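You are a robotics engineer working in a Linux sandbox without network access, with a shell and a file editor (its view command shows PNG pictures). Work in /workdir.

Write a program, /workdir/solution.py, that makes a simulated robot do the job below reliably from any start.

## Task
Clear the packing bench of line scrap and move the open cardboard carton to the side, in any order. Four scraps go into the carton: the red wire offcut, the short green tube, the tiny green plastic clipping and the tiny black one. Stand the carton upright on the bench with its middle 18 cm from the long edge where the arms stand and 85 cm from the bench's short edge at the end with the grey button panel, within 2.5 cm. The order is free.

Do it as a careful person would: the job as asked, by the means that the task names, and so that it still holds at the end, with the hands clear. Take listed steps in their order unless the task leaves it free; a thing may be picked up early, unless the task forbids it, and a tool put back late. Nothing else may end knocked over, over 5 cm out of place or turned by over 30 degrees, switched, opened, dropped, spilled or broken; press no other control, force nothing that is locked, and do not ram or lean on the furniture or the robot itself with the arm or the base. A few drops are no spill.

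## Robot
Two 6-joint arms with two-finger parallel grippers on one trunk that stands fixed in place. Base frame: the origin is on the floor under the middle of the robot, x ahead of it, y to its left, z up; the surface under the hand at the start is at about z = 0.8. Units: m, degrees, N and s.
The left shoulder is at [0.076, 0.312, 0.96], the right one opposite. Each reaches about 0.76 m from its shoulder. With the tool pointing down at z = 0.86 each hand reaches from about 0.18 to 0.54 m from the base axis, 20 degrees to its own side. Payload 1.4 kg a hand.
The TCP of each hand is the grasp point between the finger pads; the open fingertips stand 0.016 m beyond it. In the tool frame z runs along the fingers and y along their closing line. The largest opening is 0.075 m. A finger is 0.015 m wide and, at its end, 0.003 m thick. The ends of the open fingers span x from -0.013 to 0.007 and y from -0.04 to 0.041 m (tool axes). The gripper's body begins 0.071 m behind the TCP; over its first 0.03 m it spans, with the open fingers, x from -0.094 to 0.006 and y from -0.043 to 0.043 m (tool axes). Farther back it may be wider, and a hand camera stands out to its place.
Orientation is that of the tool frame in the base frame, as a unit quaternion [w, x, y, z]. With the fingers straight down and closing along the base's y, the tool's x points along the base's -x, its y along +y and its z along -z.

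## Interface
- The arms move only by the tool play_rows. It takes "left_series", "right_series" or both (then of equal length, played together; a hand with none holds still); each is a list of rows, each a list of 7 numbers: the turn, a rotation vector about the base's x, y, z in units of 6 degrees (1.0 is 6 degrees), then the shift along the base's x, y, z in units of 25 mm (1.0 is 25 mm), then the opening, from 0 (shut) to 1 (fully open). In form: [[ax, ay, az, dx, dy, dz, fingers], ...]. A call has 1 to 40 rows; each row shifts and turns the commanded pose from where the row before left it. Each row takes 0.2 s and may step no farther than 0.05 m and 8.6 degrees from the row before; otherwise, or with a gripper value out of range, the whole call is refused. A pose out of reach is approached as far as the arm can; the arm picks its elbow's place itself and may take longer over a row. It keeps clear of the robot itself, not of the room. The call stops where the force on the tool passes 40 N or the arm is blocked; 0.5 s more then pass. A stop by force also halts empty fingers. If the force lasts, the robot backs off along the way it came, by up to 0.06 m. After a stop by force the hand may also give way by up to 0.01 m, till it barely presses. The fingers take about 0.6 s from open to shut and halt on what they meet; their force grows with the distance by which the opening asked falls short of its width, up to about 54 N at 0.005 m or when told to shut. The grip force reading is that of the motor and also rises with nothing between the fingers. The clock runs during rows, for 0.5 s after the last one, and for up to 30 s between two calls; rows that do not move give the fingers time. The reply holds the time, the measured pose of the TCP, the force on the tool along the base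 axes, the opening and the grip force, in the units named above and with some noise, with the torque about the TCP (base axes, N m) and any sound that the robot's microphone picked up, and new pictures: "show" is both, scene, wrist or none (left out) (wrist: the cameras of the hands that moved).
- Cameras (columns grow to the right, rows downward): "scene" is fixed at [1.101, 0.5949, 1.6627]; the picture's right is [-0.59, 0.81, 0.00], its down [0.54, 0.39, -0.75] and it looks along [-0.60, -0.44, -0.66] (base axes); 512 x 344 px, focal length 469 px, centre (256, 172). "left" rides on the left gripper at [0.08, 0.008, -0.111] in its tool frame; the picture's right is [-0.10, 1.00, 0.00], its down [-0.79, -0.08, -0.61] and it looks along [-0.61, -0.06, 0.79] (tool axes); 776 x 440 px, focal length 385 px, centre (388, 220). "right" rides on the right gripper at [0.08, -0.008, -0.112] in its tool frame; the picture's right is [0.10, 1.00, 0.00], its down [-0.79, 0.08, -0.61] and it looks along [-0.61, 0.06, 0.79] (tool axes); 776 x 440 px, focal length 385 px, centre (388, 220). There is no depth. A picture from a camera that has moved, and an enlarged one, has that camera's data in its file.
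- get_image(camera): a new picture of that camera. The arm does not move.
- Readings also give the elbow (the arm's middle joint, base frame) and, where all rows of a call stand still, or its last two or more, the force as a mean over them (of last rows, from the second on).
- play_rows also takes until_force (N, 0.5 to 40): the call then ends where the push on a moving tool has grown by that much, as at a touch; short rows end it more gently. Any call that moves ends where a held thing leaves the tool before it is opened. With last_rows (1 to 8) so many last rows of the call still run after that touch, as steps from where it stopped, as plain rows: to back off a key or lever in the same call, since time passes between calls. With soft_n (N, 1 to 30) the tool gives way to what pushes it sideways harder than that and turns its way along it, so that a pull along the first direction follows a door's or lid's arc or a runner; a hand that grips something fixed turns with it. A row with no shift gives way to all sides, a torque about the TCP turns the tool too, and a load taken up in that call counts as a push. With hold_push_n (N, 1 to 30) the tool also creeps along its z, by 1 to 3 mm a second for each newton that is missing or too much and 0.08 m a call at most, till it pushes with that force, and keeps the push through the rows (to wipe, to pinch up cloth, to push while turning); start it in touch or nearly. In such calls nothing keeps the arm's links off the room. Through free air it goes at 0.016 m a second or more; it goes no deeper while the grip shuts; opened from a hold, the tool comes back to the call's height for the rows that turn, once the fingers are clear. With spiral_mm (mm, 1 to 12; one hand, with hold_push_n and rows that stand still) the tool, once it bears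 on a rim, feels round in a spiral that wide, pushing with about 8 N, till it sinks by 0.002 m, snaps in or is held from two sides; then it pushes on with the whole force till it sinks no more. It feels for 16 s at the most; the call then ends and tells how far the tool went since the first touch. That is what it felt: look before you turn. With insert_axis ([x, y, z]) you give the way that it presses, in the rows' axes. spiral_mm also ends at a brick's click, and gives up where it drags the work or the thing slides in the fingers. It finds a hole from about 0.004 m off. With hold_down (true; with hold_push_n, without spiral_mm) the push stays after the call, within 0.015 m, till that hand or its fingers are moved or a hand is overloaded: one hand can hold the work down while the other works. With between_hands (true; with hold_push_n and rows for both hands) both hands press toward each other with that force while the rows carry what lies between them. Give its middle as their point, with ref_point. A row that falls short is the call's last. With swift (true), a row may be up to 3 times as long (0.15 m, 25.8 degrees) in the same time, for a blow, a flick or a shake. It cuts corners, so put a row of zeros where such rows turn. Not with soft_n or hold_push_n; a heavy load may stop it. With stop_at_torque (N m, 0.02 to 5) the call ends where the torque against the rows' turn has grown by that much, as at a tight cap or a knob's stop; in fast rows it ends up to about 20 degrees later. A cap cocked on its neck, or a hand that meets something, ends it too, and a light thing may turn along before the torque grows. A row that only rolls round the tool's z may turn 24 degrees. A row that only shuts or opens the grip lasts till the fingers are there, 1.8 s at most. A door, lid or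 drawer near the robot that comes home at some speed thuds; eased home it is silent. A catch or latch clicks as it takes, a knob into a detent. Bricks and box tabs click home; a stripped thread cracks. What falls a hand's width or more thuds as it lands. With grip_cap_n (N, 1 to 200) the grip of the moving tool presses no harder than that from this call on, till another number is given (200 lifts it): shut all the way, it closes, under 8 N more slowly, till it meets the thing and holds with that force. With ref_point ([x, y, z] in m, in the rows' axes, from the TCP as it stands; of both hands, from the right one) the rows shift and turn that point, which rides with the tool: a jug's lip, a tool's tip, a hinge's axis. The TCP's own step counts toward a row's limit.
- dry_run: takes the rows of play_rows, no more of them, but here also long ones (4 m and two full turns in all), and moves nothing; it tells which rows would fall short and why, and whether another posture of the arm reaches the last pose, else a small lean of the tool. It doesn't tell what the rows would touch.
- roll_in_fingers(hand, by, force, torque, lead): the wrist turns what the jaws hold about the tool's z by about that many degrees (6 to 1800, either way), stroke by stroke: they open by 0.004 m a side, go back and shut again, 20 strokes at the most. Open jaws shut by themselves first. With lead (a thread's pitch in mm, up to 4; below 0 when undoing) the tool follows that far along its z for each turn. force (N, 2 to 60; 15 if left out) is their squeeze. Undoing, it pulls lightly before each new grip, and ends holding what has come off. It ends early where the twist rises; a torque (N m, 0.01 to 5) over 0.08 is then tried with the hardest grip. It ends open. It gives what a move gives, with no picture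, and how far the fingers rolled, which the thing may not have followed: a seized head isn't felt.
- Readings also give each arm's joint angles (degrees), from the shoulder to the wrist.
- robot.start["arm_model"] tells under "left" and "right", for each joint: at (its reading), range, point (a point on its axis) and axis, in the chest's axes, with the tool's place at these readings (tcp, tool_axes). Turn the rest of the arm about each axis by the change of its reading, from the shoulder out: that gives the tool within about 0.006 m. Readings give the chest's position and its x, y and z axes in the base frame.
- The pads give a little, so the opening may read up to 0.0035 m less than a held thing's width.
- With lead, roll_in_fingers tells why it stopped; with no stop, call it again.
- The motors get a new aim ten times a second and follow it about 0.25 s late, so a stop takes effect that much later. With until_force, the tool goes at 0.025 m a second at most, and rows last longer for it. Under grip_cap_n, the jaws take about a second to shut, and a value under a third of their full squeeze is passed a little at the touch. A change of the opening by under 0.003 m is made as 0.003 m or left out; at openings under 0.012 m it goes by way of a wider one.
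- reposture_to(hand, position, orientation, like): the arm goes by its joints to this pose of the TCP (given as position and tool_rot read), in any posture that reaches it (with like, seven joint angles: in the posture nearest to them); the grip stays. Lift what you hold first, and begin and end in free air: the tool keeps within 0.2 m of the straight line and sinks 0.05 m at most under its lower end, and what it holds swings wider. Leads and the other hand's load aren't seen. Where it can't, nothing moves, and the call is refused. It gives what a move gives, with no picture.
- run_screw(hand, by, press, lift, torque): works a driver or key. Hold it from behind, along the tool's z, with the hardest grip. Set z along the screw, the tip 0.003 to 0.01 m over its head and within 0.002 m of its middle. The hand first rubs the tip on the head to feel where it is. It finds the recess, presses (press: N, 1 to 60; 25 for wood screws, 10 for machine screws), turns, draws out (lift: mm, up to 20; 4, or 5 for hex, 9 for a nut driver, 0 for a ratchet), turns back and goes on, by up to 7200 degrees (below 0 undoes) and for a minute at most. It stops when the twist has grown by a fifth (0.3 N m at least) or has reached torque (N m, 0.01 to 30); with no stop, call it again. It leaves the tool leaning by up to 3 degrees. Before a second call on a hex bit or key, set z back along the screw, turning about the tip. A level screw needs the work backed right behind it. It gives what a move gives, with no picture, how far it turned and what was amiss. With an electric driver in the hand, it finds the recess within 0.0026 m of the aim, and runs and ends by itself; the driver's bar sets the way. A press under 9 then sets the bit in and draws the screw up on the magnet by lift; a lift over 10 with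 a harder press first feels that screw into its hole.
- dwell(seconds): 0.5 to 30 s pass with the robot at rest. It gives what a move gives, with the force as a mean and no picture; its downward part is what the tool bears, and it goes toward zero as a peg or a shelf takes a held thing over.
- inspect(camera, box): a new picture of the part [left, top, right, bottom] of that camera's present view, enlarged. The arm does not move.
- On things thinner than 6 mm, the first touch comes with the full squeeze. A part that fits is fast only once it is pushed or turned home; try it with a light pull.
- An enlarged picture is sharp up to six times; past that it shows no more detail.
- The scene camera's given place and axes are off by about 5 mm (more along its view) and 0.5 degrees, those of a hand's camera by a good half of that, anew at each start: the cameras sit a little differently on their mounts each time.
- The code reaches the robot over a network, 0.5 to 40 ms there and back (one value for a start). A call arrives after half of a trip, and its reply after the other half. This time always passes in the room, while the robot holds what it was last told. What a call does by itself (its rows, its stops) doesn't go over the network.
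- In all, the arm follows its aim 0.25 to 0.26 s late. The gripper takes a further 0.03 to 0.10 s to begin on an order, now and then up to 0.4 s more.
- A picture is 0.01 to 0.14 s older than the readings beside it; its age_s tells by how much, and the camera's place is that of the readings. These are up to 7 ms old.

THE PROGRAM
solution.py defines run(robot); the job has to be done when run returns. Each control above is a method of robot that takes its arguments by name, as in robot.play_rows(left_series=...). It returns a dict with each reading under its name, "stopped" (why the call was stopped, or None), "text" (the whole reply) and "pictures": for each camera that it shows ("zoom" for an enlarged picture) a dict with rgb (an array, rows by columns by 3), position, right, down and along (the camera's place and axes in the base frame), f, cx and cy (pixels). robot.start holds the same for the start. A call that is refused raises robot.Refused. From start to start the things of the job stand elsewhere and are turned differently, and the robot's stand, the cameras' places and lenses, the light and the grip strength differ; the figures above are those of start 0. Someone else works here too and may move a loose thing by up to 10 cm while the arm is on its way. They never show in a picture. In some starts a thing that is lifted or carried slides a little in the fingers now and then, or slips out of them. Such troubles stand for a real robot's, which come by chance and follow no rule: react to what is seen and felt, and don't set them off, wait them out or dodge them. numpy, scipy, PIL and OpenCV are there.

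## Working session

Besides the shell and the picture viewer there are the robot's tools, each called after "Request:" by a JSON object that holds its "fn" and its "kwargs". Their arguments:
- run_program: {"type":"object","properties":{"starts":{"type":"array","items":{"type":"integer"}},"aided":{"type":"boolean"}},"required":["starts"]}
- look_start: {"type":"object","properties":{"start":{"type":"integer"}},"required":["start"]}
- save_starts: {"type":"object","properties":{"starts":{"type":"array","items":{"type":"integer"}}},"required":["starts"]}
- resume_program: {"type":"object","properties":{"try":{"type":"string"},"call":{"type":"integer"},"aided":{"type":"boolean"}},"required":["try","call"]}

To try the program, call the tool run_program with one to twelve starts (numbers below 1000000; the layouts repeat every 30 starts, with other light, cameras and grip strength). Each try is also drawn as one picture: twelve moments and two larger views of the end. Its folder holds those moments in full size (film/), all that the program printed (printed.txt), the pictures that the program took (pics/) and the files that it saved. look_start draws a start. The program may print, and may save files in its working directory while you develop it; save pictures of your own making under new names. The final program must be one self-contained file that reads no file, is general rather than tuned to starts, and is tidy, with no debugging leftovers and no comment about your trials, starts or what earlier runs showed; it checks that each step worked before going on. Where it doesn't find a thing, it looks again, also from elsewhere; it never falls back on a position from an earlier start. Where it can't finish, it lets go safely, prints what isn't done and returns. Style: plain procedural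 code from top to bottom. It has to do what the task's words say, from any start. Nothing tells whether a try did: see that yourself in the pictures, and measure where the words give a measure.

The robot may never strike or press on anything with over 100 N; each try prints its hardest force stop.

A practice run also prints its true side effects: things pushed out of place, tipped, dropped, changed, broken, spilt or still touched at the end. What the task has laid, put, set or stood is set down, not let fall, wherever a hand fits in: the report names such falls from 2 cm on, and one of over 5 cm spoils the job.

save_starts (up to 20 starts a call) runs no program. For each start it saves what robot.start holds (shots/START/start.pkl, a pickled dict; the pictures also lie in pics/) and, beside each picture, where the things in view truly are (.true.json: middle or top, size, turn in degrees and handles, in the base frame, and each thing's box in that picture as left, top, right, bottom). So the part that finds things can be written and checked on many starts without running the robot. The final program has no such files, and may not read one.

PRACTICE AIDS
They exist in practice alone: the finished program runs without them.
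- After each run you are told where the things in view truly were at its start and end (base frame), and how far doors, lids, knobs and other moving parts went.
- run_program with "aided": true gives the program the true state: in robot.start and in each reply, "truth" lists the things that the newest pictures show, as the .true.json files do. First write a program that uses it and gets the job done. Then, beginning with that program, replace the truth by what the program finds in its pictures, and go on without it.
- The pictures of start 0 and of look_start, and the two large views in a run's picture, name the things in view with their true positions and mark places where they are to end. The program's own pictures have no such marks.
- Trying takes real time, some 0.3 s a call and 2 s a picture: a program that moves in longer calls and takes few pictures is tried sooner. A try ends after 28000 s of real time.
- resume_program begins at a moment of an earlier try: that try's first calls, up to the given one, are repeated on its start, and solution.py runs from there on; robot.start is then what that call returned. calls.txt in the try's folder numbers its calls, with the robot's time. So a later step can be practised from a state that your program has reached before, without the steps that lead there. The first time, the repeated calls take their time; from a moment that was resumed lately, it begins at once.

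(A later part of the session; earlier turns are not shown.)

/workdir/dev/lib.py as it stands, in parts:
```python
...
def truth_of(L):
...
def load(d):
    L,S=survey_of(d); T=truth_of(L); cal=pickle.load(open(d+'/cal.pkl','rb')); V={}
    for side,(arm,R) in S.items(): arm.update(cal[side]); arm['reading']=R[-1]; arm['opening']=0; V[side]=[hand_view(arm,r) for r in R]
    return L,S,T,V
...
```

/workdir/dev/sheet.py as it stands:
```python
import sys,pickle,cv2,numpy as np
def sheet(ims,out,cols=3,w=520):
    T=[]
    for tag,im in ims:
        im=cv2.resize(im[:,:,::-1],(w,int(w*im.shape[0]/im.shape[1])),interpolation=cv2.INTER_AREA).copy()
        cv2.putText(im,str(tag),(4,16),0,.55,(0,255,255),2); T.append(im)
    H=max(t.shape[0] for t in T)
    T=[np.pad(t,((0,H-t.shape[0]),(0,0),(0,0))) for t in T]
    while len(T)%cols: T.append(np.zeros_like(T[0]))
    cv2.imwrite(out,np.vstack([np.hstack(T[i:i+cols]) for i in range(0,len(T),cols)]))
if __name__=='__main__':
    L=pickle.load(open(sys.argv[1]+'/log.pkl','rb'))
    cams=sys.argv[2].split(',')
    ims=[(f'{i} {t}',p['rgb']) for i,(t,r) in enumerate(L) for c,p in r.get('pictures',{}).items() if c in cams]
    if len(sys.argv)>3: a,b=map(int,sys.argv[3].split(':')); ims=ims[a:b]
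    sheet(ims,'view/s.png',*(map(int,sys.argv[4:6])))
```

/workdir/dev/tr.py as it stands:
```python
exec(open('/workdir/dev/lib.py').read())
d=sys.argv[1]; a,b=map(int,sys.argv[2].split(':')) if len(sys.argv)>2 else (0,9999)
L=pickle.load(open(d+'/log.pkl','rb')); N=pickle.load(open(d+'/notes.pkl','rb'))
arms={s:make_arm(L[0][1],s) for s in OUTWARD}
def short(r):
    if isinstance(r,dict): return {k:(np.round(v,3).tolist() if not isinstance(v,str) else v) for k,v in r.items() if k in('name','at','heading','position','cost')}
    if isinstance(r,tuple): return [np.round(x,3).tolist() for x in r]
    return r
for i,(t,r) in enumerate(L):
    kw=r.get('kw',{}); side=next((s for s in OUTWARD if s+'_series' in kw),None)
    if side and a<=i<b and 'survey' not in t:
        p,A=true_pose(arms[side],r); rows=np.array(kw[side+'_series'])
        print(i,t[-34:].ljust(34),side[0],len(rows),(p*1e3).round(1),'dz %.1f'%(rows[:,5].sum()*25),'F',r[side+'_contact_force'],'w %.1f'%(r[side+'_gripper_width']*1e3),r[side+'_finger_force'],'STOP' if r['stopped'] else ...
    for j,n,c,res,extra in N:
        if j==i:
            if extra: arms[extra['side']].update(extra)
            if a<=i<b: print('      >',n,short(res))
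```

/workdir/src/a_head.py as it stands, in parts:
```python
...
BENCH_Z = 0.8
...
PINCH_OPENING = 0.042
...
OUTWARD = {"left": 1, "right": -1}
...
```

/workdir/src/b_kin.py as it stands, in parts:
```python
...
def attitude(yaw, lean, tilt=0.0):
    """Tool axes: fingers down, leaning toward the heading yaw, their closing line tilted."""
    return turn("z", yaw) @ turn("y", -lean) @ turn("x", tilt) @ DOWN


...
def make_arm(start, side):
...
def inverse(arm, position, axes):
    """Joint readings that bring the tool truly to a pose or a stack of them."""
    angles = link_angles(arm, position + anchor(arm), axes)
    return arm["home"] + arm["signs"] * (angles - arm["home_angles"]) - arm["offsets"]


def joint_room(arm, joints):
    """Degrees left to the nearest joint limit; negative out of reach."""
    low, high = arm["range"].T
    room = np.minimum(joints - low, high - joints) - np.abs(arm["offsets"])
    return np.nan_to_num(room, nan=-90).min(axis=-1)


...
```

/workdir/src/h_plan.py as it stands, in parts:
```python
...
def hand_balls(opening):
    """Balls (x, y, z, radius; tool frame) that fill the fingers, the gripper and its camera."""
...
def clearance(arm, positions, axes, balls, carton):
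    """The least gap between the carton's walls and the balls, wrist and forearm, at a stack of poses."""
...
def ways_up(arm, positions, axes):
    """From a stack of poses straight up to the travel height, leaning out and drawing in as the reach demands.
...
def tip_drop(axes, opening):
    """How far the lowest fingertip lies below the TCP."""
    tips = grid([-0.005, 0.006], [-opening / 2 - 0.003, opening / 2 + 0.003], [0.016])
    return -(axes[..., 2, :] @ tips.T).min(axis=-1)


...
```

```bash
cd /workdir && python3 dev/tr.py runs/010_start27 28:400 | sed 's/  */ /g' | cut -c1-170 | grep -v "touch_down [lr] 1 " | head -120
```

```text
 > calibrate 726
 > find_goal [[0.498, -0.15], 0.0]
 > fit_carton [ 0.448 0.14 -2.667]
 > fit_carton [ 0.454 0.137 -2.333]
 > agree_on {'name': 'red wire', 'at': [0.352, 0.506], 'heading': 62.691}
 > agree_on {'name': 'green clipping', 'at': [0.671, 0.364], 'heading': 27.772}
 > agree_on {'name': 'green tube', 'at': [0.476, -0.49], 'heading': -62.96}
 > agree_on {'name': 'black clipping', 'at': [0.622, -0.46], 'heading': 4.818}
 > choose_place [0.458 0.05 0. ]
31 arton/slide_carton/come_above/move l 11 [ 409. 301.7 1060.8] dz 2.9 F [-4.0, 0.3, -3.3] w 74.7 0.1 
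 > fit_carton [ 0.448 0.138 -2.333]
 > carton_has_moved False
33 rap/bring_carton/slide_carton/move l 15 [414.5 300.2 961.2] dz -98.5 F [5.1, 0.0, 1.4] w 74.7 0.0 
34 ng_carton/slide_carton/set_fingers l 4 [414.9 299.9 960.7] dz 0.0 F [2.4, 0.0, 0.9] w 12.2 17.0 
35 rap/bring_carton/slide_carton/move l 13 [414. 211. 960.9] dz 0.2 F [-4.6, 2.2, 0.5] w 12.2 16.7 
36 ng_carton/slide_carton/set_fingers l 4 [414. 210.5 961.1] dz 0.0 F [-4.2, 1.6, -3.2] w 75.0 0.0 
37 ictures/make_ready/lift_clear/move l 9 [ 405.5 213.4 1055.2] dz 98.9 F [1.7, -0.8, 0.1] w 75.0 0.1 
38 _carton/look_at/take_pictures/move l 7 [ 305.8 129.3 1058.8] dz -0.2 F [5.5, -0.7, 3.9] w 26.9 0.1 
39 _carton/look_at/take_pictures/move l 12 [ 318.8 150.7 1058.9] dz -0.4 F [1.8, -0.3, 1.3] w 0.0 0.0 
 > fit_carton [0.459 0.056 0. ]
 > plan_grasp {'position': [0.35, 0.504, 0.817], 'cost': 0.824}
41 pack_scrap/pick_up/come_above/move l 19 [ 343. 496.9 1060.2] dz 0.6 F [-3.1, -2.6, -2.8] w 41.6 0.1 
 > fit_carton [0.453 0.056 0. ]
 > carton_has_moved False
43 pack_scrap/pick_up/move l 13 [352.4 505.5 862.5] dz -203.8 F [-0.1, 0.0, 1.7] w 41.6 0.0 
 > sight_close {'at': [0.35, 0.507], 'heading': 62.501}
44 pack_scrap/pick_up/touch_down/move l 8 [350.4 505.9 828.7] dz -32.6 F [-1.0, -0.6, 1.7] w 41.6 0.0 
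50 pack_scrap/pick_up/set_fingers l 4 [347. 506.8 816.7] dz 0.0 F [-1.6, -1.4, 3.6] w 6.7 40.4 
51 pack_scrap/pick_up/move l 15 [ 341.8 500. 1055.3] dz 251.4 F [-0.4, -0.3, -2.1] w 6.7 40.6 
 > plan_drop {'position': [0.459, 0.056, 0.825], 'cost': 0.704}
52 crap/put_in_carton/come_above/move l 25 [ 439.5 71.2 1060.8] dz 2.2 F [-4.7, 3.9, -3.4] w 6.7 41.0 
 > fit_carton [0.454 0.056 0.333]
 > carton_has_moved False
54 _scrap/put_in_carton/set_down/move l 17 [459.6 56. 870.7] dz -198.3 F [-0.6, -0.7, 1.4] w 6.7 40.5 
55 in_carton/set_down/touch_down/move l 8 [459.6 55.4 839.5] dz -31.1 F [-0.4, -0.3, 1.4] w 6.7 41.1 
66 put_in_carton/set_down/set_fingers l 4 [458.9 56.1 823.7] dz 0.0 F [-2.2, 0.9, 0.6] w 41.6 0.0 
67 pack_scrap/put_in_carton/move l 8 [456.4 58.7 854.7] dz 61.1 F [-0.7, -0.4, -1.3] w 41.6 0.0 
 > sight_close {'at': [0.46, 0.055], 'heading': 67.841}
68 pack_scrap/put_in_carton/move l 13 [ 441. 68.6 1054. ] dz 198.3 F [0.9, 0.5, -2.1] w 41.6 0.1 
 > choose_place [0.459 0.056 0. ]
 > plan_grasp {'position': [0.662, 0.363, 0.823], 'cost': 8.148}
69 pack_scrap/pick_up/come_above/move l 23 [ 656.8 359. 1061. ] dz 6.0 F [-1.9, -0.1, 0.1] w 41.6 0.1 
 > fit_carton [0.453 0.056 0. ]
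 > carton_has_moved False
71 pack_scrap/pick_up/move l 13 [662.9 362. 870.5] dz -198.1 F [-0.6, 0.1, 1.4] w 41.6 0.0 
 > sight_close {'at': [0.663, 0.362], 'heading': -150.293}
72 pack_scrap/pick_up/touch_down/move l 9 [656.2 361.1 838.2] dz -31.7 F [0.3, -0.7, 1.4] w 41.6 0.0 
79 pack_scrap/pick_up/set_fingers l 4 [655.4 361.5 819.8] dz 0.0 F [-3.8, -1.3, 1.2] w 0.0 1.3 
80 pack_scrap/pick_up/set_fingers l 4 [657.5 358. 821.4] dz 0.0 F [-1.2, -1.1, 2.4] w 41.4 0.0 
81 ictures/make_ready/lift_clear/move l 15 [ 656.9 357.5 1063.8] dz 247.5 F [-10.7, -1.5, -5.5] w 41.6 0.0 
82 h_scrap/look_at/take_pictures/move l 12 [ 561.5 303.1 1052.5] dz -3.1 F [5.5, 1.0, 1.2] w 0.0 17.6 
83 h_scrap/look_at/take_pictures/move l 11 [ 499. 337.7 1054.9] dz -2.1 F [5.5, 0.4, 3.0] w 0.0 17.6 
84 h_scrap/look_at/take_pictures/move l 11 [ 493.9 376.8 1054.8] dz -0.2 F [1.2, -0.2, -0.6] w 0.0 17.5 
85 h_scrap/look_at/take_pictures/move l 12 [ 550.5 388.1 1061.1] dz 1.8 F [-6.4, -1.2, -3.6] w 0.0 17.9 
 > agree_on {'name': 'green clipping', 'at': [0.674, 0.356], 'heading': 38.068}
 > choose_place [0.459 0.056 0. ]
 > plan_grasp {'position': [0.666, 0.353, 0.823], 'cost': 8.333}
86 pack_scrap/pick_up/come_above/move l 20 [ 659.5 352.4 1063.4] dz 3.7 F [-6.6, -0.4, -2.8] w 41.4 0.1 
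 > fit_carton [0.453 0.056 0. ]
 > carton_has_moved False
88 pack_scrap/pick_up/move l 13 [665.5 352.9 868.7] dz -198.1 F [-0.1, -0.9, 2.1] w 41.4 0.0 
 > sight_close {'at': [0.668, 0.357], 'heading': -141.037}
89 pack_scrap/pick_up/touch_down/move l 9 [660.9 353.6 837.8] dz -31.6 F [1.7, -0.7, 1.4] w 41.4 0.0 
97 pack_scrap/pick_up/set_fingers l 4 [661.5 354.5 819.8] dz 0.0 F [-3.6, -1.0, 2.2] w 0.0 1.9 
98 pack_scrap/pick_up/set_fingers l 4 [663.8 351.1 821.7] dz 0.0 F [-1.5, -0.1, 2.7] w 41.6 0.0 
99 ictures/make_ready/lift_clear/move l 15 [ 663.2 351. 1061.9] dz 250.6 F [-7.5, -1.6, -3.5] w 41.9 0.0 
100 h_scrap/look_at/take_pictures/move l 11 [ 561.3 301.2 1053.6] dz -3.2 F [6.1, 0.8, 3.7] w 0.0 16.0 
101 h_scrap/look_at/take_pictures/move l 11 [ 500.6 302.4 1054.4] dz -2.1 F [4.7, 1.2, 2.4] w 0.0 16.4 
102 h_scrap/look_at/take_pictures/move l 10 [ 493. 375.3 1056.5] dz -0.2 F [-1.6, -0.3, -1.4] w 0.0 15.5 
103 h_scrap/look_at/take_pictures/move l 12 [ 549.6 388.8 1062.5] dz 1.8 F [-3.9, -0.3, -1.6] w 0.0 15.6 
 > agree_on {'name': 'green clipping', 'at': [0.68, 0.351], 'heading': 42.07}
 > choose_place [0.459 0.056 0. ]
 > plan_grasp None
104 h_scrap/look_at/take_pictures/move l 26 [ 559.2 300.3 1059.4] dz 0.4 F [-1.4, -0.9, -0.2] w 0.0 15.9 
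105 h_scrap/look_at/take_pictures/move l 11 [ 501.6 302.1 1053.9] dz -2.1 F [2.5, 0.6, 0.6] w 0.0 15.8 
106 h_scrap/look_at/take_pictures/move l 11 [ 517.1 342.1 1061.5] dz -0.0 F [-4.0, -1.2, -1.5] w 0.0 15.5 
107 h_scrap/look_at/take_pictures/move l 11 [ 551.3 385.6 1061.3] dz 1.7 F [-1.9, -1.3, -0.5] w 0.0 15.9 
 > agree_on {'name': 'green clipping', 'at': [0.68, 0.351], 'heading': 42.424}
 > choose_place [0.459 0.056 0. ]
 > plan_grasp None
108 h_scrap/look_at/take_pictures/move l 26 [ 558.9 299.9 1059. ] dz 0.4 F [1.4, -1.3, 0.8] w 0.0 15.5 
109 h_scrap/look_at/take_pictures/move l 11 [ 502. 301.3 1055.1] dz -2.1 F [5.1, 0.3, 2.8] w 0.0 15.9 
110 h_scrap/look_at/take_pictures/move l 11 [ 517.2 340.8 1061.3] dz -0.0 F [-0.9, 0.9, 0.9] w 0.0 15.8 
111 h_scrap/look_at/take_pictures/move l 11 [ 552.3 385. 1059. ] dz 1.7 F [2.3, 0.1, 2.0] w 0.0 16.5 
 > agree_on {'name': 'green clipping', 'at': [0.68, 0.351], 'heading': 42.405}
 > choose_place [0.459 0.056 0. ]
 > plan_grasp None
 > choose_place [0.459 0.056 0. ]
 > plan_grasp {'position': [0.475, -0.488, 0.817], 'cost': 0.012}
112 up/come_above/make_ready/park/move l 19 [ 214.8 430.8 1060.4] dz -3.9 F [1.4, 0.8, 1.4] w 0.0 15.2 
113 pack_scrap/pick_up/come_above/move r 10 [ 456. -480.7 1062.1] dz 0.5 F [-5.0, 1.2, -3.5] w 42.1 0.1 
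 > fit_carton [0.453 0.056 0. ]
 > carton_has_moved False
115 pack_scrap/pick_up/move r 13 [ 475.6 -489.5 864.6] dz -203.1 F [-0.1, -0.4, 1.4] w 42.1 0.0 
 > sight_close {'at': [0.476, -0.49], 'heading': 117.665}
116 pack_scrap/pick_up/touch_down/move r 9 [ 476.3 -490.3 830.4] dz -32.6 F [0.6, -0.6, 1.9] w 42.1 0.0 
123 pack_scrap/pick_up/set_fingers r 4 [ 472.3 -489.8 815.3] dz 0.0 F [-2.7, 0.3, 4.0] w 6.7 39.3 
124 pack_scrap/pick_up/move r 15 [ 459.9 -481.7 1055.9] dz 253.6 F [7.5, -3.7, 5.5] w 6.7 39.8 
 > plan_drop {'position': [0.489, 0.081, 0.823], 'cost': 1.101}
125 crap/put_in_carton/come_above/move r 22 [ 531.9 -295.2 1055.8] dz 0.7 F [0.6, -0.2, 0.2] w 0.0 0.1 STOP 
126 h_scrap/look_at/take_pictures/move r 14 [ 459.6 -264.3 1055.3] dz 2.4 F [4.4, 0.3, 3.1] w 0.0 0.0 
127 h_scrap/look_at/take_pictures/move r 11 [ 399.8 -271.8 1056.8] dz 0.2 F [4.1, -0.3, 3.6] w 0.0 0.1 
128 h_scrap/look_at/take_pictures/move r 10 [ 379.9 -326.2 1058. ] dz 0.4 F [3.5, 0.0, 2.0] w 0.0 0.1 
129 h_scrap/look_at/take_pictures/move r 12 [ 456. -335.4 1059.1] dz 0.2 F [-1.2, -0.8, -0.3] w 0.0 0.0 
 > agree_on {'name': 'green tube', 'at': [0.531, -0.311], 'heading': -7.6}
 > choose_place [0.459 0.056 0. ]
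 > plan_grasp {'position': [0.529, -0.31, 0.817], 'cost': 0.012}
130 pack_scrap/pick_up/come_above/move r 16 [ 503.8 -308.4 1059.4] dz -0.5 F [-3.5, 0.6, -0.6] w 41.9 0.0 
 > fit_carton [0.453 0.056 0. ]
 > carton_has_moved False
132 pack_scrap/pick_up/move r 13 [ 528. -308.7 853.4] dz -203.1 F [4.7, -0.3, 0.5] w 41.9 0.0 
 > sight_close {'at': [0.531, -0.312], 'heading': 171.799}
133 pack_scrap/pick_up/touch_down/move r 7 [ 531. -309.5 831.3] dz -32.6 F [-1.0, 0.3, 2.1] w 41.9 0.0 
140 pack_scrap/pick_up/set_fingers r 4 [ 529.5 -314. 815.1] dz 0.0 F [-1.1, 0.5, 3.2] w 6.4 41.6 
141 pack_scrap/pick_up/move r 15 [ 507. -310.2 1053.1] dz 253.7 F [6.5, 0.2, 2.4] w 6.4 41.9 
 > plan_drop {'position': [0.489, 0.081, 0.823], 'cost': 1.101}
142 crap/put_in_carton/come_above/move r 15 [ 468.2 61.5 1058.7] dz 0.5 F [-8.7, -9.3, -5.9] w 6.4 41.9 
 > fit_carton [ 0.454 0.056 -0.333]
 > carton_has_moved False
144 _scrap/put_in_carton/set_down/move r 17 [482.7 77. 849.8] dz -197.9 F [5.8, 6.7, 0.2] w 6.4 41.7 
```

```bash
cd /workdir && cat > dev/t22.py <<'E'
exec(open('/workdir/dev/lib.py').read())
d=sys.argv[1]; idx=list(map(int,sys.argv[2].split(',')))
L=pickle.load(open(d+'/log.pkl','rb')); N=pickle.load(open(d+'/notes.pkl','rb'))
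ims=[(f'{i} {L[i][0][-20:]}',p['rgb']) for i in idx for c,p in L[i][1].get('pictures',{}).items()]
sheet(ims,'view/s.png',int(sys.argv[3]) if len(sys.argv)>3 else 2,int(sys.argv[4]) if len(sys.argv)>4 else 776)
E
python3 dev/t22.py runs/010_start27 69,71,83,88; python3 dev/tr.py runs/010_start27 69:100 | sed 's/  */ /g' | cut -c1-170 | grep "touch_down"; python3 - <<'E'
exec(open('/workdir/dev/lib.py').read())
d='runs/010_start27'
L=pickle.load(open(d+'/log.pkl','rb')); N=pickle.load(open(d+'/notes.pkl','rb'))
for j,n,c,res,extra in N:
    if extra: print(extra)
    if n=='plan_grasp' and res and j in(68,85): print(res['axes'],res['way'])
print(truth_of(L[:30]))
print(L[78][1]['left_joint angles'])
E
```

```text
72 pack_scrap/pick_up/touch_down/move l 9 [656.2 361.1 838.2] dz -31.7 F [0.3, -0.7, 1.4] w 41.6 0.0 
73 pack_scrap/pick_up/touch_down l 1 [654.5 361.1 834.2] dz -3.0 F [0.6, -1.3, 3.1] w 41.6 0.0 
74 pack_scrap/pick_up/touch_down l 1 [655. 361.1 831.8] dz -3.0 F [0.1, -0.6, 3.2] w 41.6 0.0 
75 pack_scrap/pick_up/touch_down l 1 [654.5 361.2 829. ] dz -3.0 F [0.4, -0.8, 0.7] w 41.6 0.0 
76 pack_scrap/pick_up/touch_down l 1 [655. 361.4 825.8] dz -3.0 F [0.8, -1.0, 2.1] w 41.6 0.0 
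77 pack_scrap/pick_up/touch_down l 1 [654.4 361.1 822.1] dz -3.0 F [0.9, -0.5, 1.9] w 41.6 0.0 
78 pack_scrap/pick_up/touch_down l 1 [655. 361.2 821.5] dz -3.0 F [-0.2, -0.9, 1.5] w 41.6 0.1 
89 pack_scrap/pick_up/touch_down/move l 9 [660.9 353.6 837.8] dz -31.6 F [1.7, -0.7, 1.4] w 41.4 0.0 
90 pack_scrap/pick_up/touch_down l 1 [659.7 353.5 834.7] dz -3.0 F [0.9, -0.4, 1.7] w 41.4 0.1 
91 pack_scrap/pick_up/touch_down l 1 [659.9 353.5 832.4] dz -3.0 F [0.2, -0.6, 2.4] w 41.4 0.1 
92 pack_scrap/pick_up/touch_down l 1 [660.1 353.8 829.8] dz -3.0 F [-0.2, -1.2, 2.6] w 41.4 0.1 
93 pack_scrap/pick_up/touch_down l 1 [658.8 353.7 824.4] dz -3.0 F [-2.2, -1.0, 1.2] w 41.4 0.0 
94 pack_scrap/pick_up/touch_down l 1 [658.9 353.9 823.6] dz -3.0 F [-3.0, 0.2, 3.5] w 41.4 0.2 
95 pack_scrap/pick_up/touch_down l 1 [658.9 353.9 821.4] dz -3.0 F [-2.7, -1.5, 2.8] w 41.4 0.1 
96 pack_scrap/pick_up/touch_down l 1 [658.9 353.9 821.2] dz -3.0 F [-4.2, -0.8, 3.8] w 41.4 0.0 
{'side': 'left', 'offsets': array([-0.   ,  0.519,  0.271,  2.408,  0.556,  0.65 ]), 'sag': array([0.   , 0.089, 2.161, 0.139, 0.425, 0.   ]), 'mount': array([-0.004, -0.001, -0.002, -0.115, -0.13 , -0.088])}
{'side': 'right', 'offsets': array([-0.001, -0.059,  0.22 ,  0.256, -0.618, -0.531]), 'sag': array([ 0.   ,  1.03 ,  3.702, -0.205,  0.902,  0.   ]), 'mount': array([ 0.002, -0.   , -0.001,  0.098,  0.062,  0.043])}
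[[-0.562 -0.416  0.715]
 [-0.52   0.85   0.085]
 [-0.643 -0.324 -0.694]] [[-8.301 49.665 79.941  1.171 88.384 25.051]
 [-8.301 45.914 77.098  7.766 88.384 25.051]
 [-8.301 43.149 72.627 15.002 88.384 25.051]
 [-8.301 41.559 66.265 22.954 88.384 25.051]
 [-8.301 41.483 57.401 31.894 88.384 25.051]
 [-8.301 43.819 44.243 42.716 88.384 25.051]
 [-8.358 41.997 39.883 45.9   88.257 25.105]]
[[-0.46  -0.561  0.688]
 [-0.612  0.762  0.212]
 [-0.643 -0.324 -0.694]] [[-5.272 49.746 79.647  1.993 97.944 34.362]
 [-5.272 46.018 76.775  8.592 97.944 34.362]
 [-5.272 43.28  72.268 15.837 97.944 34.362]
 [-5.272 41.726 65.853 23.806 97.944 34.362]
 [-5.272 41.702 56.9   32.783 97.944 34.362]
 [-5.272 44.155 43.521 43.709 97.944 34.362]
 [-5.278 42.371 39.102 46.912 97.93  34.368]]
{'red wire': {'name': 'red wire offcut', 'centre': [0.357, 0.5, 0.804], 'size': [0.123, 0.03, 0.011], 'yaw': -123.0, 'tilt': 0, 'foot_top_z': [0.799, 0.809]}, 'carton': {'name': 'open cardboard box', 'centre': [0.447, 0.138, 0.89], 'size': [0.348, 0.267, 0.18], 'yaw': -93.0, 'tilt': 0, 'foot_top_z': [0.8, 0.98]}, 'green clipping': {'name': 'plastic clipping', 'centre': [0.666, 0.36, 0.803], 'size': [0.025, 0.01, 0.006], 'yaw': -148.0, 'tilt': 0, 'foot_top_z': [0.8, 0.806]}, 'green tube': {'name': 'green tube offcut', 'centre': [0.478, -0.491, 0.804], 'size': [0.08, 0.008, 0.008], 'yaw': 117.0, 'tilt': 0, 'foot_top_z': [0.8, 0.808]}, 'black clipping': {'name': 'plastic clipping', 'centre': [0.628, -0.462, 0.803], 'size': [0.025, 0.01, 0.006], 'yaw': -174.0, 'tilt': 0, 'foot_top_z': [0.8, 0.806]}, 'off': array([0., 0.])}
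[-8.3, 47.9, 0.0, 83.9, -1.9, 88.3, 24.9]
```

View /workdir/view/s.png

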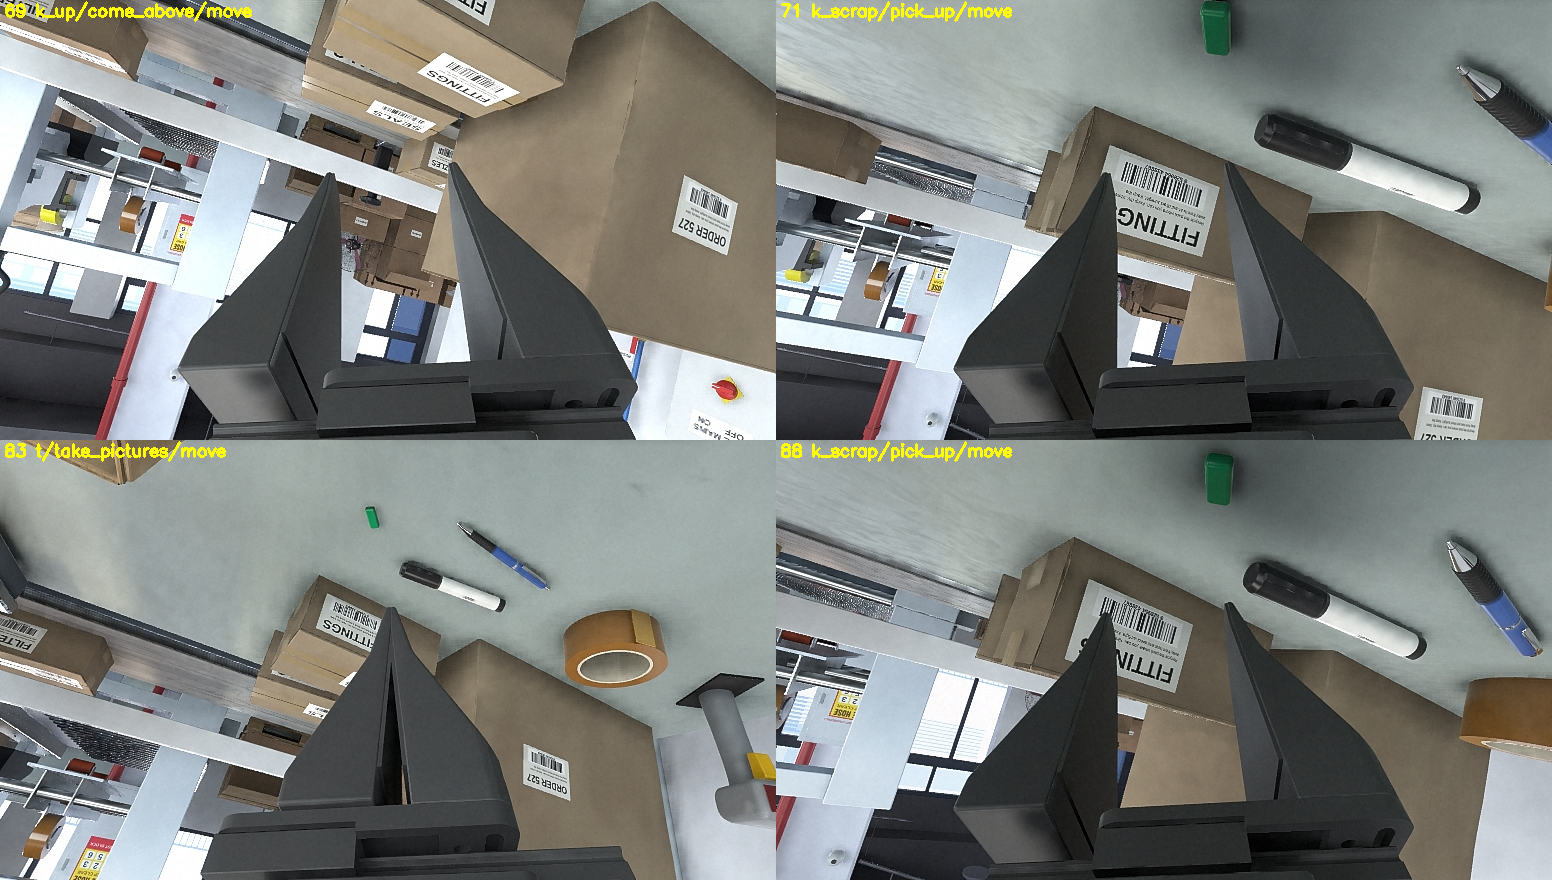

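```bash
cd /workdir && python3 - <<'E'
exec(open('/workdir/dev/lib.py').read())
d='runs/010_start27'
L=pickle.load(open(d+'/log.pkl','rb')); N=pickle.load(open(d+'/notes.pkl','rb'))
arms={s:make_arm(L[0][1],s) for s in OUTWARD}
for j,n,c,res,extra in N:
    if extra and j<40: arms[extra['side']].update(extra)
    if n=='agree_on' and res and res['name']=='green clipping' and j<40: scrap=res
arm=arms['left']; carton=np.array([0.459,0.056,0]); print(arm['links'],arm['wrist'],arm['points'],arm['range'])
for lean in(20,25,30,35,40):
    axes=attitude(np.array([scrap['heading']-15]),np.array([lean]),np.array([0.]))
    pos=np.insert(scrap["at"] - 0.012 * axes[:, :2, 2], 2, BENCH_Z + tip_drop(axes, PINCH_OPENING), axis=1)
    j=inverse(arm,pos,axes); print(lean,j,joint_room(arm,j),clearance(arm,pos,axes,hand_balls(.042),carton))
    p,t,jj=ways_up(arm,pos,axes); print(jj[:,0])
E
```

```text
[0.264 0.252 0.074] [-0.044 -0.    -0.166] [[0.06  0.3   0.919]
 [0.076 0.312 0.96 ]
 [0.174 0.384 1.194]
 [0.371 0.529 1.133]
 [0.404 0.554 1.06 ]
 [0.373 0.531 1.024]] [[-148.  173.]
 [ -88.  118.]
 [   2.  175.]
 [ -88.   88.]
 [   2.  178.]
 [-118.  118.]]
20 [[-5.946    nan    nan    nan 91.781  5.772]] [-90.] [nan]
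[[-5.948 72.039 28.339 50.552 91.775  5.772]
 [-5.949 62.355 39.047 46.528 91.773  5.772]
 [-5.949 66.91  20.787 60.233 91.773  5.772]
 [-5.95  59.64  26.624 58.666 91.77   5.772]
 [-5.951 55.939 25.278 60.714 91.767  5.773]
 [-5.954 43.218 41.914 50.798 91.761  5.774]
 [-5.956 42.265 35.362 55.302 91.758  5.775]]
25 [[-5.755    nan    nan    nan 92.411  5.718]] [-90.] [nan]
[[-5.752 68.904 35.136 44.924 92.419  5.718]
 [-5.752 72.354 18.99  57.62  92.419  5.718]
 [-5.748 62.009 31.119 52.836 92.427  5.718]
 [-5.745 56.014 34.356 52.594 92.435  5.717]
 [-5.741 51.993 33.672 54.299 92.443  5.715]
 [-5.738 50.145 28.761 58.058 92.452  5.713]
 [-5.73  39.676 41.099 50.188 92.469  5.708]]
30 [[-5.557 66.663 40.215 40.118 93.053  5.609]] [37.944] [0.084]
[[-5.557 66.663 40.215 40.118 93.053  5.609]
 [-5.557 67.028 30.279 49.689 93.053  5.609]
 [-5.549 59.173 37.323 47.5   93.071  5.607]
 [-5.541 53.497 39.917 47.583 93.09   5.604]
 [-5.533 49.352 39.49  49.154 93.109  5.6  ]
 [-5.524 46.803 36.015 52.178 93.129  5.595]
 [-5.515 46.77  27.7   57.525 93.149  5.588]]
35 [[-5.353 59.394 56.277 26.355 93.7    5.441]] [54.005] [0.082]
[[-5.353 59.394 56.277 26.355 93.7    5.441]
 [-5.353 57.258 51.012 33.755 93.7    5.441]
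 [-5.353 57.038 42.197 42.79  93.7    5.441]
 [-5.353 62.044 23.152 56.829 93.7    5.441]
 [-5.341 58.011 22.636 58.378 93.73   5.435]
 [-5.314 44.401 41.436 47.187 93.79   5.418]
 [-5.3   43.246 35.413 51.364 93.821  5.407]]
40 [[-5.145 54.722 67.637 14.691 94.348  5.209]] [62.759] [0.078]
[[-5.145 54.722 67.637 14.691 94.348  5.209]
 [-5.145 51.658 63.781 21.611 94.348  5.209]
 [-5.145 49.875 57.692 29.483 94.348  5.209]
 [-5.145 49.883 48.433 38.734 94.348  5.209]
 [-5.145 53.597 32.158 51.296 94.348  5.209]
 [-5.127 51.621 27.632 54.797 94.388  5.197]
 [-5.091 40.798 41.018 46.232 94.469  5.166]]
```

```bash
cd /workdir && cat > dev/t23.py <<'E'
import pickle,sys,numpy as np
L=pickle.load(open(sys.argv[1]+'/log.pkl','rb')); last={}
for i,(t,r) in enumerate(L):
    for x in r.get('truth',[]):
        n=x['name']; c=x.get('centre') or x.get('top')
        if c is None: continue
        key=n
        if n=='plastic clipping': key=n+str(c[1]>-.1)
        if key in last and (np.abs(np.array(c)-last[key][0]).max()>.003):
            if any(n.startswith(k) for k in sys.argv[2].split(',')): print(i,t[-25:],key,last[key][0],'->',c,x.get('yaw'),x.get('tilt'))
            last[key]=(np.array(c),)
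        last.setdefault(key,(np.array(c),))
E
python3 dev/t23.py runs/010_start2 pen,marker,red,green; cat runs/010_start2/printed.txt | tail -5; python3 dev/t22.py runs/010_start2 33,42,47,58,62,64 3 620
```

```text
39 pack_scrap/pick_up/move red wire offcut [0.579 0.513 0.804] -> [0.696, 0.526, 0.809] 147.0 163
39 pack_scrap/pick_up/move pen [0.73  0.5   0.805] -> [0.739, 0.499, 0.806] -96.0 91
54 scrap/pick_up/set_fingers red wire offcut [0.696 0.526 0.809] -> [0.69, 0.511, 0.809] 162.0 37
54 scrap/pick_up/set_fingers pen [0.739 0.499 0.806] -> [0.784, 0.523, 0.805] -82.0 179
55 pack_scrap/pick_up/move red wire offcut [0.69  0.511 0.809] -> [0.67, 0.506, 1.043] 161.0 32
56 in_carton/come_above/move red wire offcut [0.67  0.506 1.043] -> [0.552, 0.147, 0.81] -29.0 180
320 _carton/slide_carton/move red wire offcut [0.552 0.147 0.81 ] -> [0.56, -0.039, 0.81] -29.0 180
331 p/pick_up/touch_down/move green tube offcut [ 0.624 -0.506  0.804] -> [0.688, -0.557, 0.804] 63.0 103
392 _carton/slide_carton/move red wire offcut [ 0.56  -0.039  0.81 ] -> [0.595, -0.04, 0.811] -29.0 180
39 [stopped] pack_scrap/pick_up/move stopped in row 6 (left hand): the held thing left the tool; the commanded pose is now the measured one
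56 [stopped] pack_scrap/put_in_carton/come_above/move stopped in row 13 (left hand): the held thing left the tool; the commanded pose is now the measured one
Not done: not seen in the carton: red wire, green clipping, green tube
```

View /workdir/view/s.png

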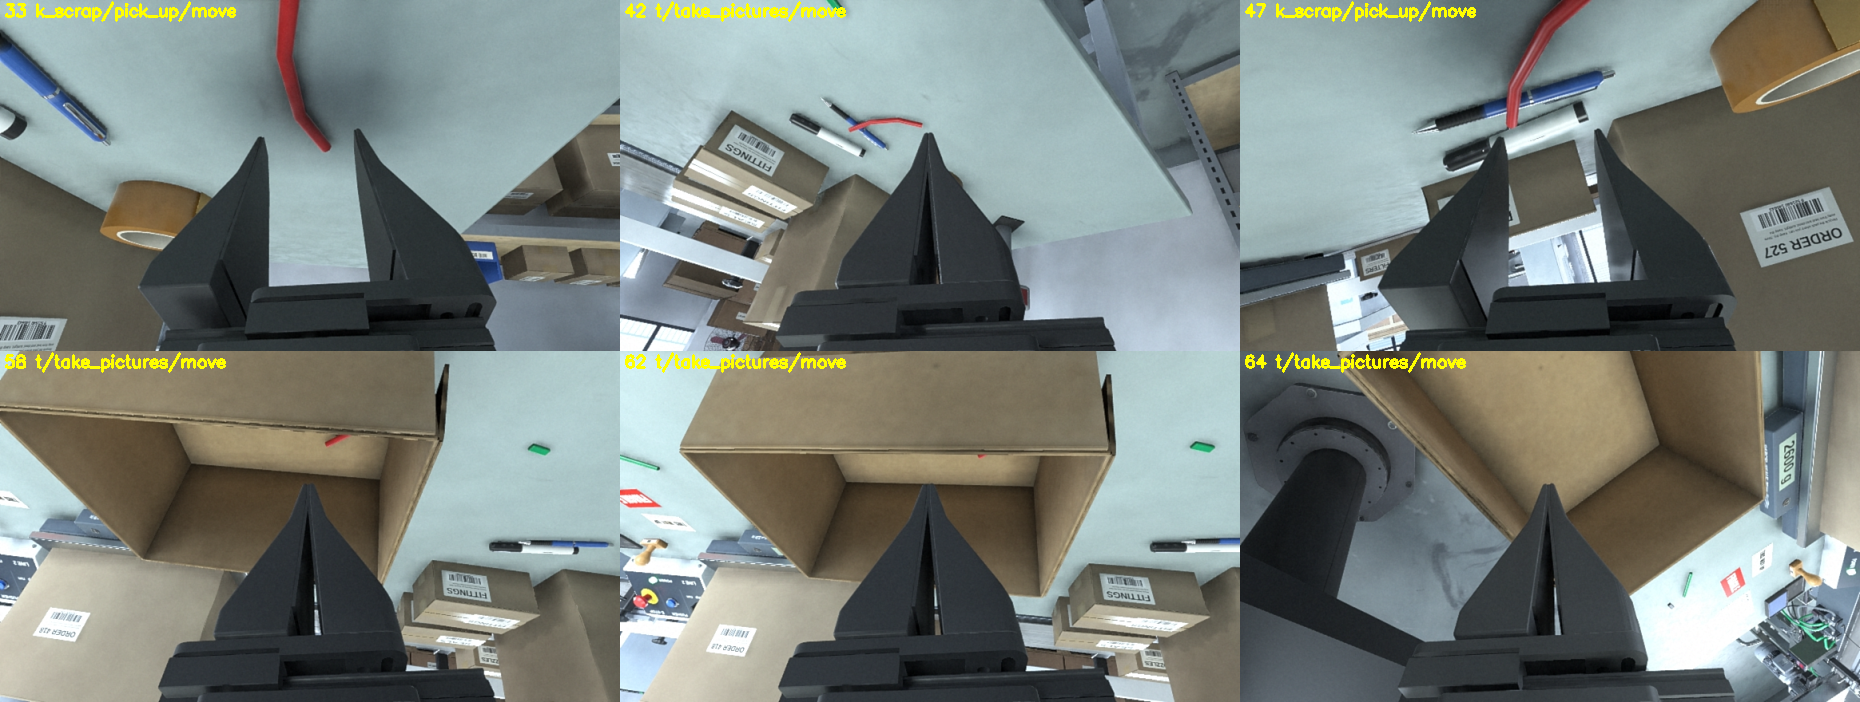

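```bash
cd /workdir && cat > dev/t24.py <<'E'
exec(open('/workdir/dev/lib.py').read())
for d in sorted(sum((glob.glob(p) for p in sys.argv[1:]),[])):
    L=pickle.load(open(d+'/log.pkl','rb')); N=pickle.load(open(d+'/notes.pkl','rb'))
    T0=truth_of(L[:30]); off=T0['off']
    goal=[r for j,n,c,r,e in N if n=='find_goal'][-1]
    print(d[5:],'goal err',((goal[0]-[.5,-.15]-off)*1e3).round(1),round(goal[1],1))
    out=[]
    for j,n,c,r,e in N:
        if n=='fit_carton' and c in('map_bench','measure_carton') and r is not None:
            t=truth_of(L[:j+1])['carton']
            out.append(f"{c[:3]}{((r[:2]-t['centre'][:2])*1e3).round().astype(int)}")
    print('    fit err',' '.join(out))
    t=truth_of(L)['carton']; print('    final',((np.array(t['centre'][:2])-[.5,-.15]-off)*1e3).round(), t['yaw'])
E
python3 dev/t24.py 'runs/008*' 'runs/010*'
```

```text
008_start7 goal err [ 0.2 -7.5] -0.6
    fit err map[ 2 -1] map[6 3] mea[ 0 -5]
    final [-4. -1.] -90.0
010_start0 goal err [-2. -2.] 0.0
    fit err map[4 2] map[ 6 -2] mea[6 1] mea[2 1] mea[2 1]
    final [-11.  -2.] -90.0
010_start12 goal err [-4. -6.] 0.0
    fit err map[ 0 -4] map[3 0] mea[-1 -5] mea[ 0 -2] mea[ 0 -1] mea[ 0 -2] mea[ 0 -2] mea[ 1 -2] mea[ 0 -1]
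    final [ -6. -13.] -91.0
010_start19 goal err [ 1.4 -5.1] -1.2
    fit err map[10  1] map[-2  0] mea[5 1] mea[5 0]
    final [-9. -2.] -89.0
010_start2 goal err [-0.8  1.3] -0.4
    fit err map[-1  1] map[ 5 -6] mea[-1  1] mea[-1  0]
    final [-7.  0.] -90.0
010_start23 goal err [-2.9 -6. ] -0.4
    fit err map[2 2] map[-8  4] mea[1 4] mea[2 4]
    final [-8. -5.] -90.0
010_start24 goal err [-2. -2.] 0.0
    fit err map[3 1] map[12  6] mea[0 2]
    final [-10.   0.] -90.0
010_start25 goal err [-3.8 -2. ] 0.4
    fit err map[1 2] map[-10   2] mea[1 0]
    final [-17.   6.] -89.0
010_start27 goal err [-2.  0.] 0.0
    fit err map[1 2] map[ 7 -1] mea[6 2] mea[-1  1]
    final [ 6. -1.] -90.0
010_start4 goal err [0. 0.] 0.0
    fit err map[0 1] map[-2  1] mea[0 1] mea[0 0] mea[1 0] mea[1 1]
    final [-8. -1.] -89.0
010_start9 goal err [-1.8  3.9] -0.6
    fit err map[1 2] map[15 -2] mea[3 0] mea[0 2] mea[0 2]
    final [-8.  2.] -91.0
```

```bash
cd /workdir && for s in 25 24 0; do python3 dev/t23.py runs/010_start$s open; done; python3 dev/tr.py runs/010_start25 28:400 | sed 's/  */ /g' | cut -c1-170 | grep -v "touch_down" | grep -i -E "carton|place" | head -60
```

```text
60 _carton/slide_carton/move open cardboard box [0.499 0.186 0.89 ] -> [0.495, -0.048, 0.89] -89.0 0
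84 rton/set_down/set_fingers open cardboard box [ 0.495 -0.048  0.89 ] -> [0.49, -0.05, 0.89] -90.0 0
144 rton/set_down/set_fingers open cardboard box [ 0.49 -0.05  0.89] -> [0.483, -0.044, 0.89] -89.0 0
90 _carton/slide_carton/move open cardboard box [0.459 0.08  0.89 ] -> [0.492, -0.152, 0.891] -90.0 0
35 _carton/slide_carton/move open cardboard box [0.618 0.147 0.89 ] -> [0.497, 0.0, 0.89] -90.0 0
95 rton/set_down/set_fingers open cardboard box [0.497 0.    0.89 ] -> [0.491, -0.001, 0.89] -90.0 0
123 rton/set_down/set_fingers open cardboard box [ 0.491 -0.001  0.89 ] -> [0.488, 0.0, 0.89] -89.0 0
155 _carton/slide_carton/move open cardboard box [0.488 0.    0.89 ] -> [0.485, -0.151, 0.89] -90.0 0
165 _carton/slide_carton/move open cardboard box [ 0.485 -0.151  0.89 ] -> [0.489, -0.152, 0.891] -90.0 0
 > fit_carton [0.5 0.188 0. ]
 > fit_carton [ 0.489 0.188 -0.333]
 > choose_place [0.5 0.188 0. ]
 > fit_carton [ 0.5 0.189 -0.333]
 > carton_has_moved False
43 crap/put_in_carton/come_above/move l 18 [ 448.1 195.4 1058.2] dz -0.4 F [-1.8, 1.4, -3.1] w 6.7 34.2 
 > fit_carton [0.499 0.188 0.667]
 > carton_has_moved False
45 _scrap/put_in_carton/set_down/move l 14 [471.1 186.8 871.5] dz -194.8 F [-0.7, -0.9, 1.0] w 6.7 34.4 
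53 put_in_carton/set_down/set_fingers l 4 [470. 187.6 824.6] dz 0.0 F [-1.9, 0.4, 3.2] w 41.8 0.1 
54 pack_scrap/put_in_carton/move l 8 [466.8 188.3 856.2] dz 49.1 F [1.0, 0.1, -3.6] w 41.8 0.1 
55 pack_scrap/put_in_carton/move l 13 [ 449.3 193.5 1053.6] dz 194.8 F [0.8, -0.6, -1.8] w 41.8 0.1 
 > choose_place [ 0.496 -0.052 0.4 ]
56 arton/slide_carton/come_above/move l 13 [ 457.4 343. 1060.6] dz 0.4 F [-3.8, -1.0, -3.2] w 74.6 0.0 
 > fit_carton [0.5 0.187 0. ]
 > carton_has_moved False
58 rap/bring_carton/slide_carton/move l 15 [460.3 343.3 960.3] dz -97.9 F [4.3, 1.0, 1.0] w 74.6 0.0 
59 ng_carton/slide_carton/set_fingers l 4 [460.1 344. 959.5] dz 0.0 F [1.3, -0.8, 0.9] w 12.4 18.0 
60 rap/bring_carton/slide_carton/move l 27 [453. 109.4 960.1] dz 0.1 F [-5.5, 3.8, 0.7] w 12.1 16.6 
61 ng_carton/slide_carton/set_fingers l 4 [454.5 106.9 961.7] dz 0.0 F [-0.7, 1.3, 0.3] w 75.0 0.1 
63 _carton/look_at/take_pictures/move l 7 [ 338.1 68.7 1057.7] dz 0.2 F [6.1, -4.3, 5.9] w 45.0 0.1 
64 _carton/look_at/take_pictures/move l 12 [ 355.9 93.2 1059.2] dz -0.7 F [1.7, -0.1, 1.5] w 0.0 0.0 
 > fit_carton [ 0.496 -0.048 1.067]
 > fit_carton [ 0.496 -0.046 1.067]
 > carton_has_moved False
78 crap/put_in_carton/come_above/move l 19 [ 509.4 -57.7 1063.1] dz -0.4 F [-1.5, 0.9, 0.4] w 9.0 34.6 
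 > fit_carton [ 0.495 -0.045 1.067]
 > carton_has_moved False
80 _scrap/put_in_carton/set_down/move l 15 [527.1 -73.2 865.1] dz -197.3 F [1.5, -1.1, 1.3] w 9.0 35.0 
84 put_in_carton/set_down/set_fingers l 4 [531.4 -72.9 828.3] dz 0.0 F [-0.3, -1.6, 0.9] w 42.0 0.0 
85 pack_scrap/put_in_carton/move l 7 [528.7 -71.6 863.3] dz 37.6 F [-5.0, 4.7, -0.9] w 42.0 0.0 
86 pack_scrap/put_in_carton/move l 13 [ 511.2 -59.6 1048.3] dz 197.3 F [-1.7, 0.4, -1.8] w 42.0 0.0 
 > choose_place [ 0.496 -0.048 1.067]
 > fit_carton [ 0.483 -0.05 0.067]
 > carton_has_moved False
105 crap/put_in_carton/come_above/move r 13 [ 445.8 -39.1 1060.2] dz 0.6 F [-4.8, -4.2, -4.5] w 6.6 34.8 
 > fit_carton [ 0.489 -0.049 -0.267]
 > carton_has_moved False
107 _scrap/put_in_carton/set_down/move r 17 [463.4 -25. 854.9] dz -200.8 F [5.7, 3.1, 0.3] w 6.6 34.7 
119 put_in_carton/set_down/set_fingers r 4 [476.7 -19.7 821.7] dz 0.0 F [1.7, -0.1, 6.3] w 41.5 0.0 
120 pack_scrap/put_in_carton/move r 8 [464.1 -26.5 852. ] dz 61.5 F [2.1, 1.2, -1.7] w 41.6 0.1 
121 pack_scrap/put_in_carton/move r 13 [ 447.6 -36.4 1049.7] dz 200.8 F [4.5, 2.3, 1.2] w 41.6 0.1 
 > choose_place [ 0.496 -0.048 1.067]
 > fit_carton [ 0.486 -0.049 -0.267]
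 > carton_has_moved False
135 crap/put_in_carton/come_above/move r 22 [ 517.4 -30.7 1059.6] dz 2.8 F [2.9, 1.6, 2.6] w 8.9 37.3 
 > fit_carton [ 0.489 -0.048 -0.933]
 > carton_has_moved False
137 _scrap/put_in_carton/set_down/move r 16 [524.4 -23.8 865.2] dz -199.1 F [2.5, 2.3, 2.3] w 8.9 37.2 
144 put_in_carton/set_down/set_fingers r 4 [532.8 -21.7 825.5] dz 0.0 F [-1.0, -1.0, 3.5] w 41.8 0.1 
145 pack_scrap/put_in_carton/move r 7 [523.4 -27.3 847.6] dz 46.6 F [0.9, 0.5, -2.6] w 41.9 0.0 
146 pack_scrap/put_in_carton/move r 14 [ 518.6 -29.2 1054.3] dz 199.1 F [-2.9, -3.9, -3.3] w 41.9 0.0 
```

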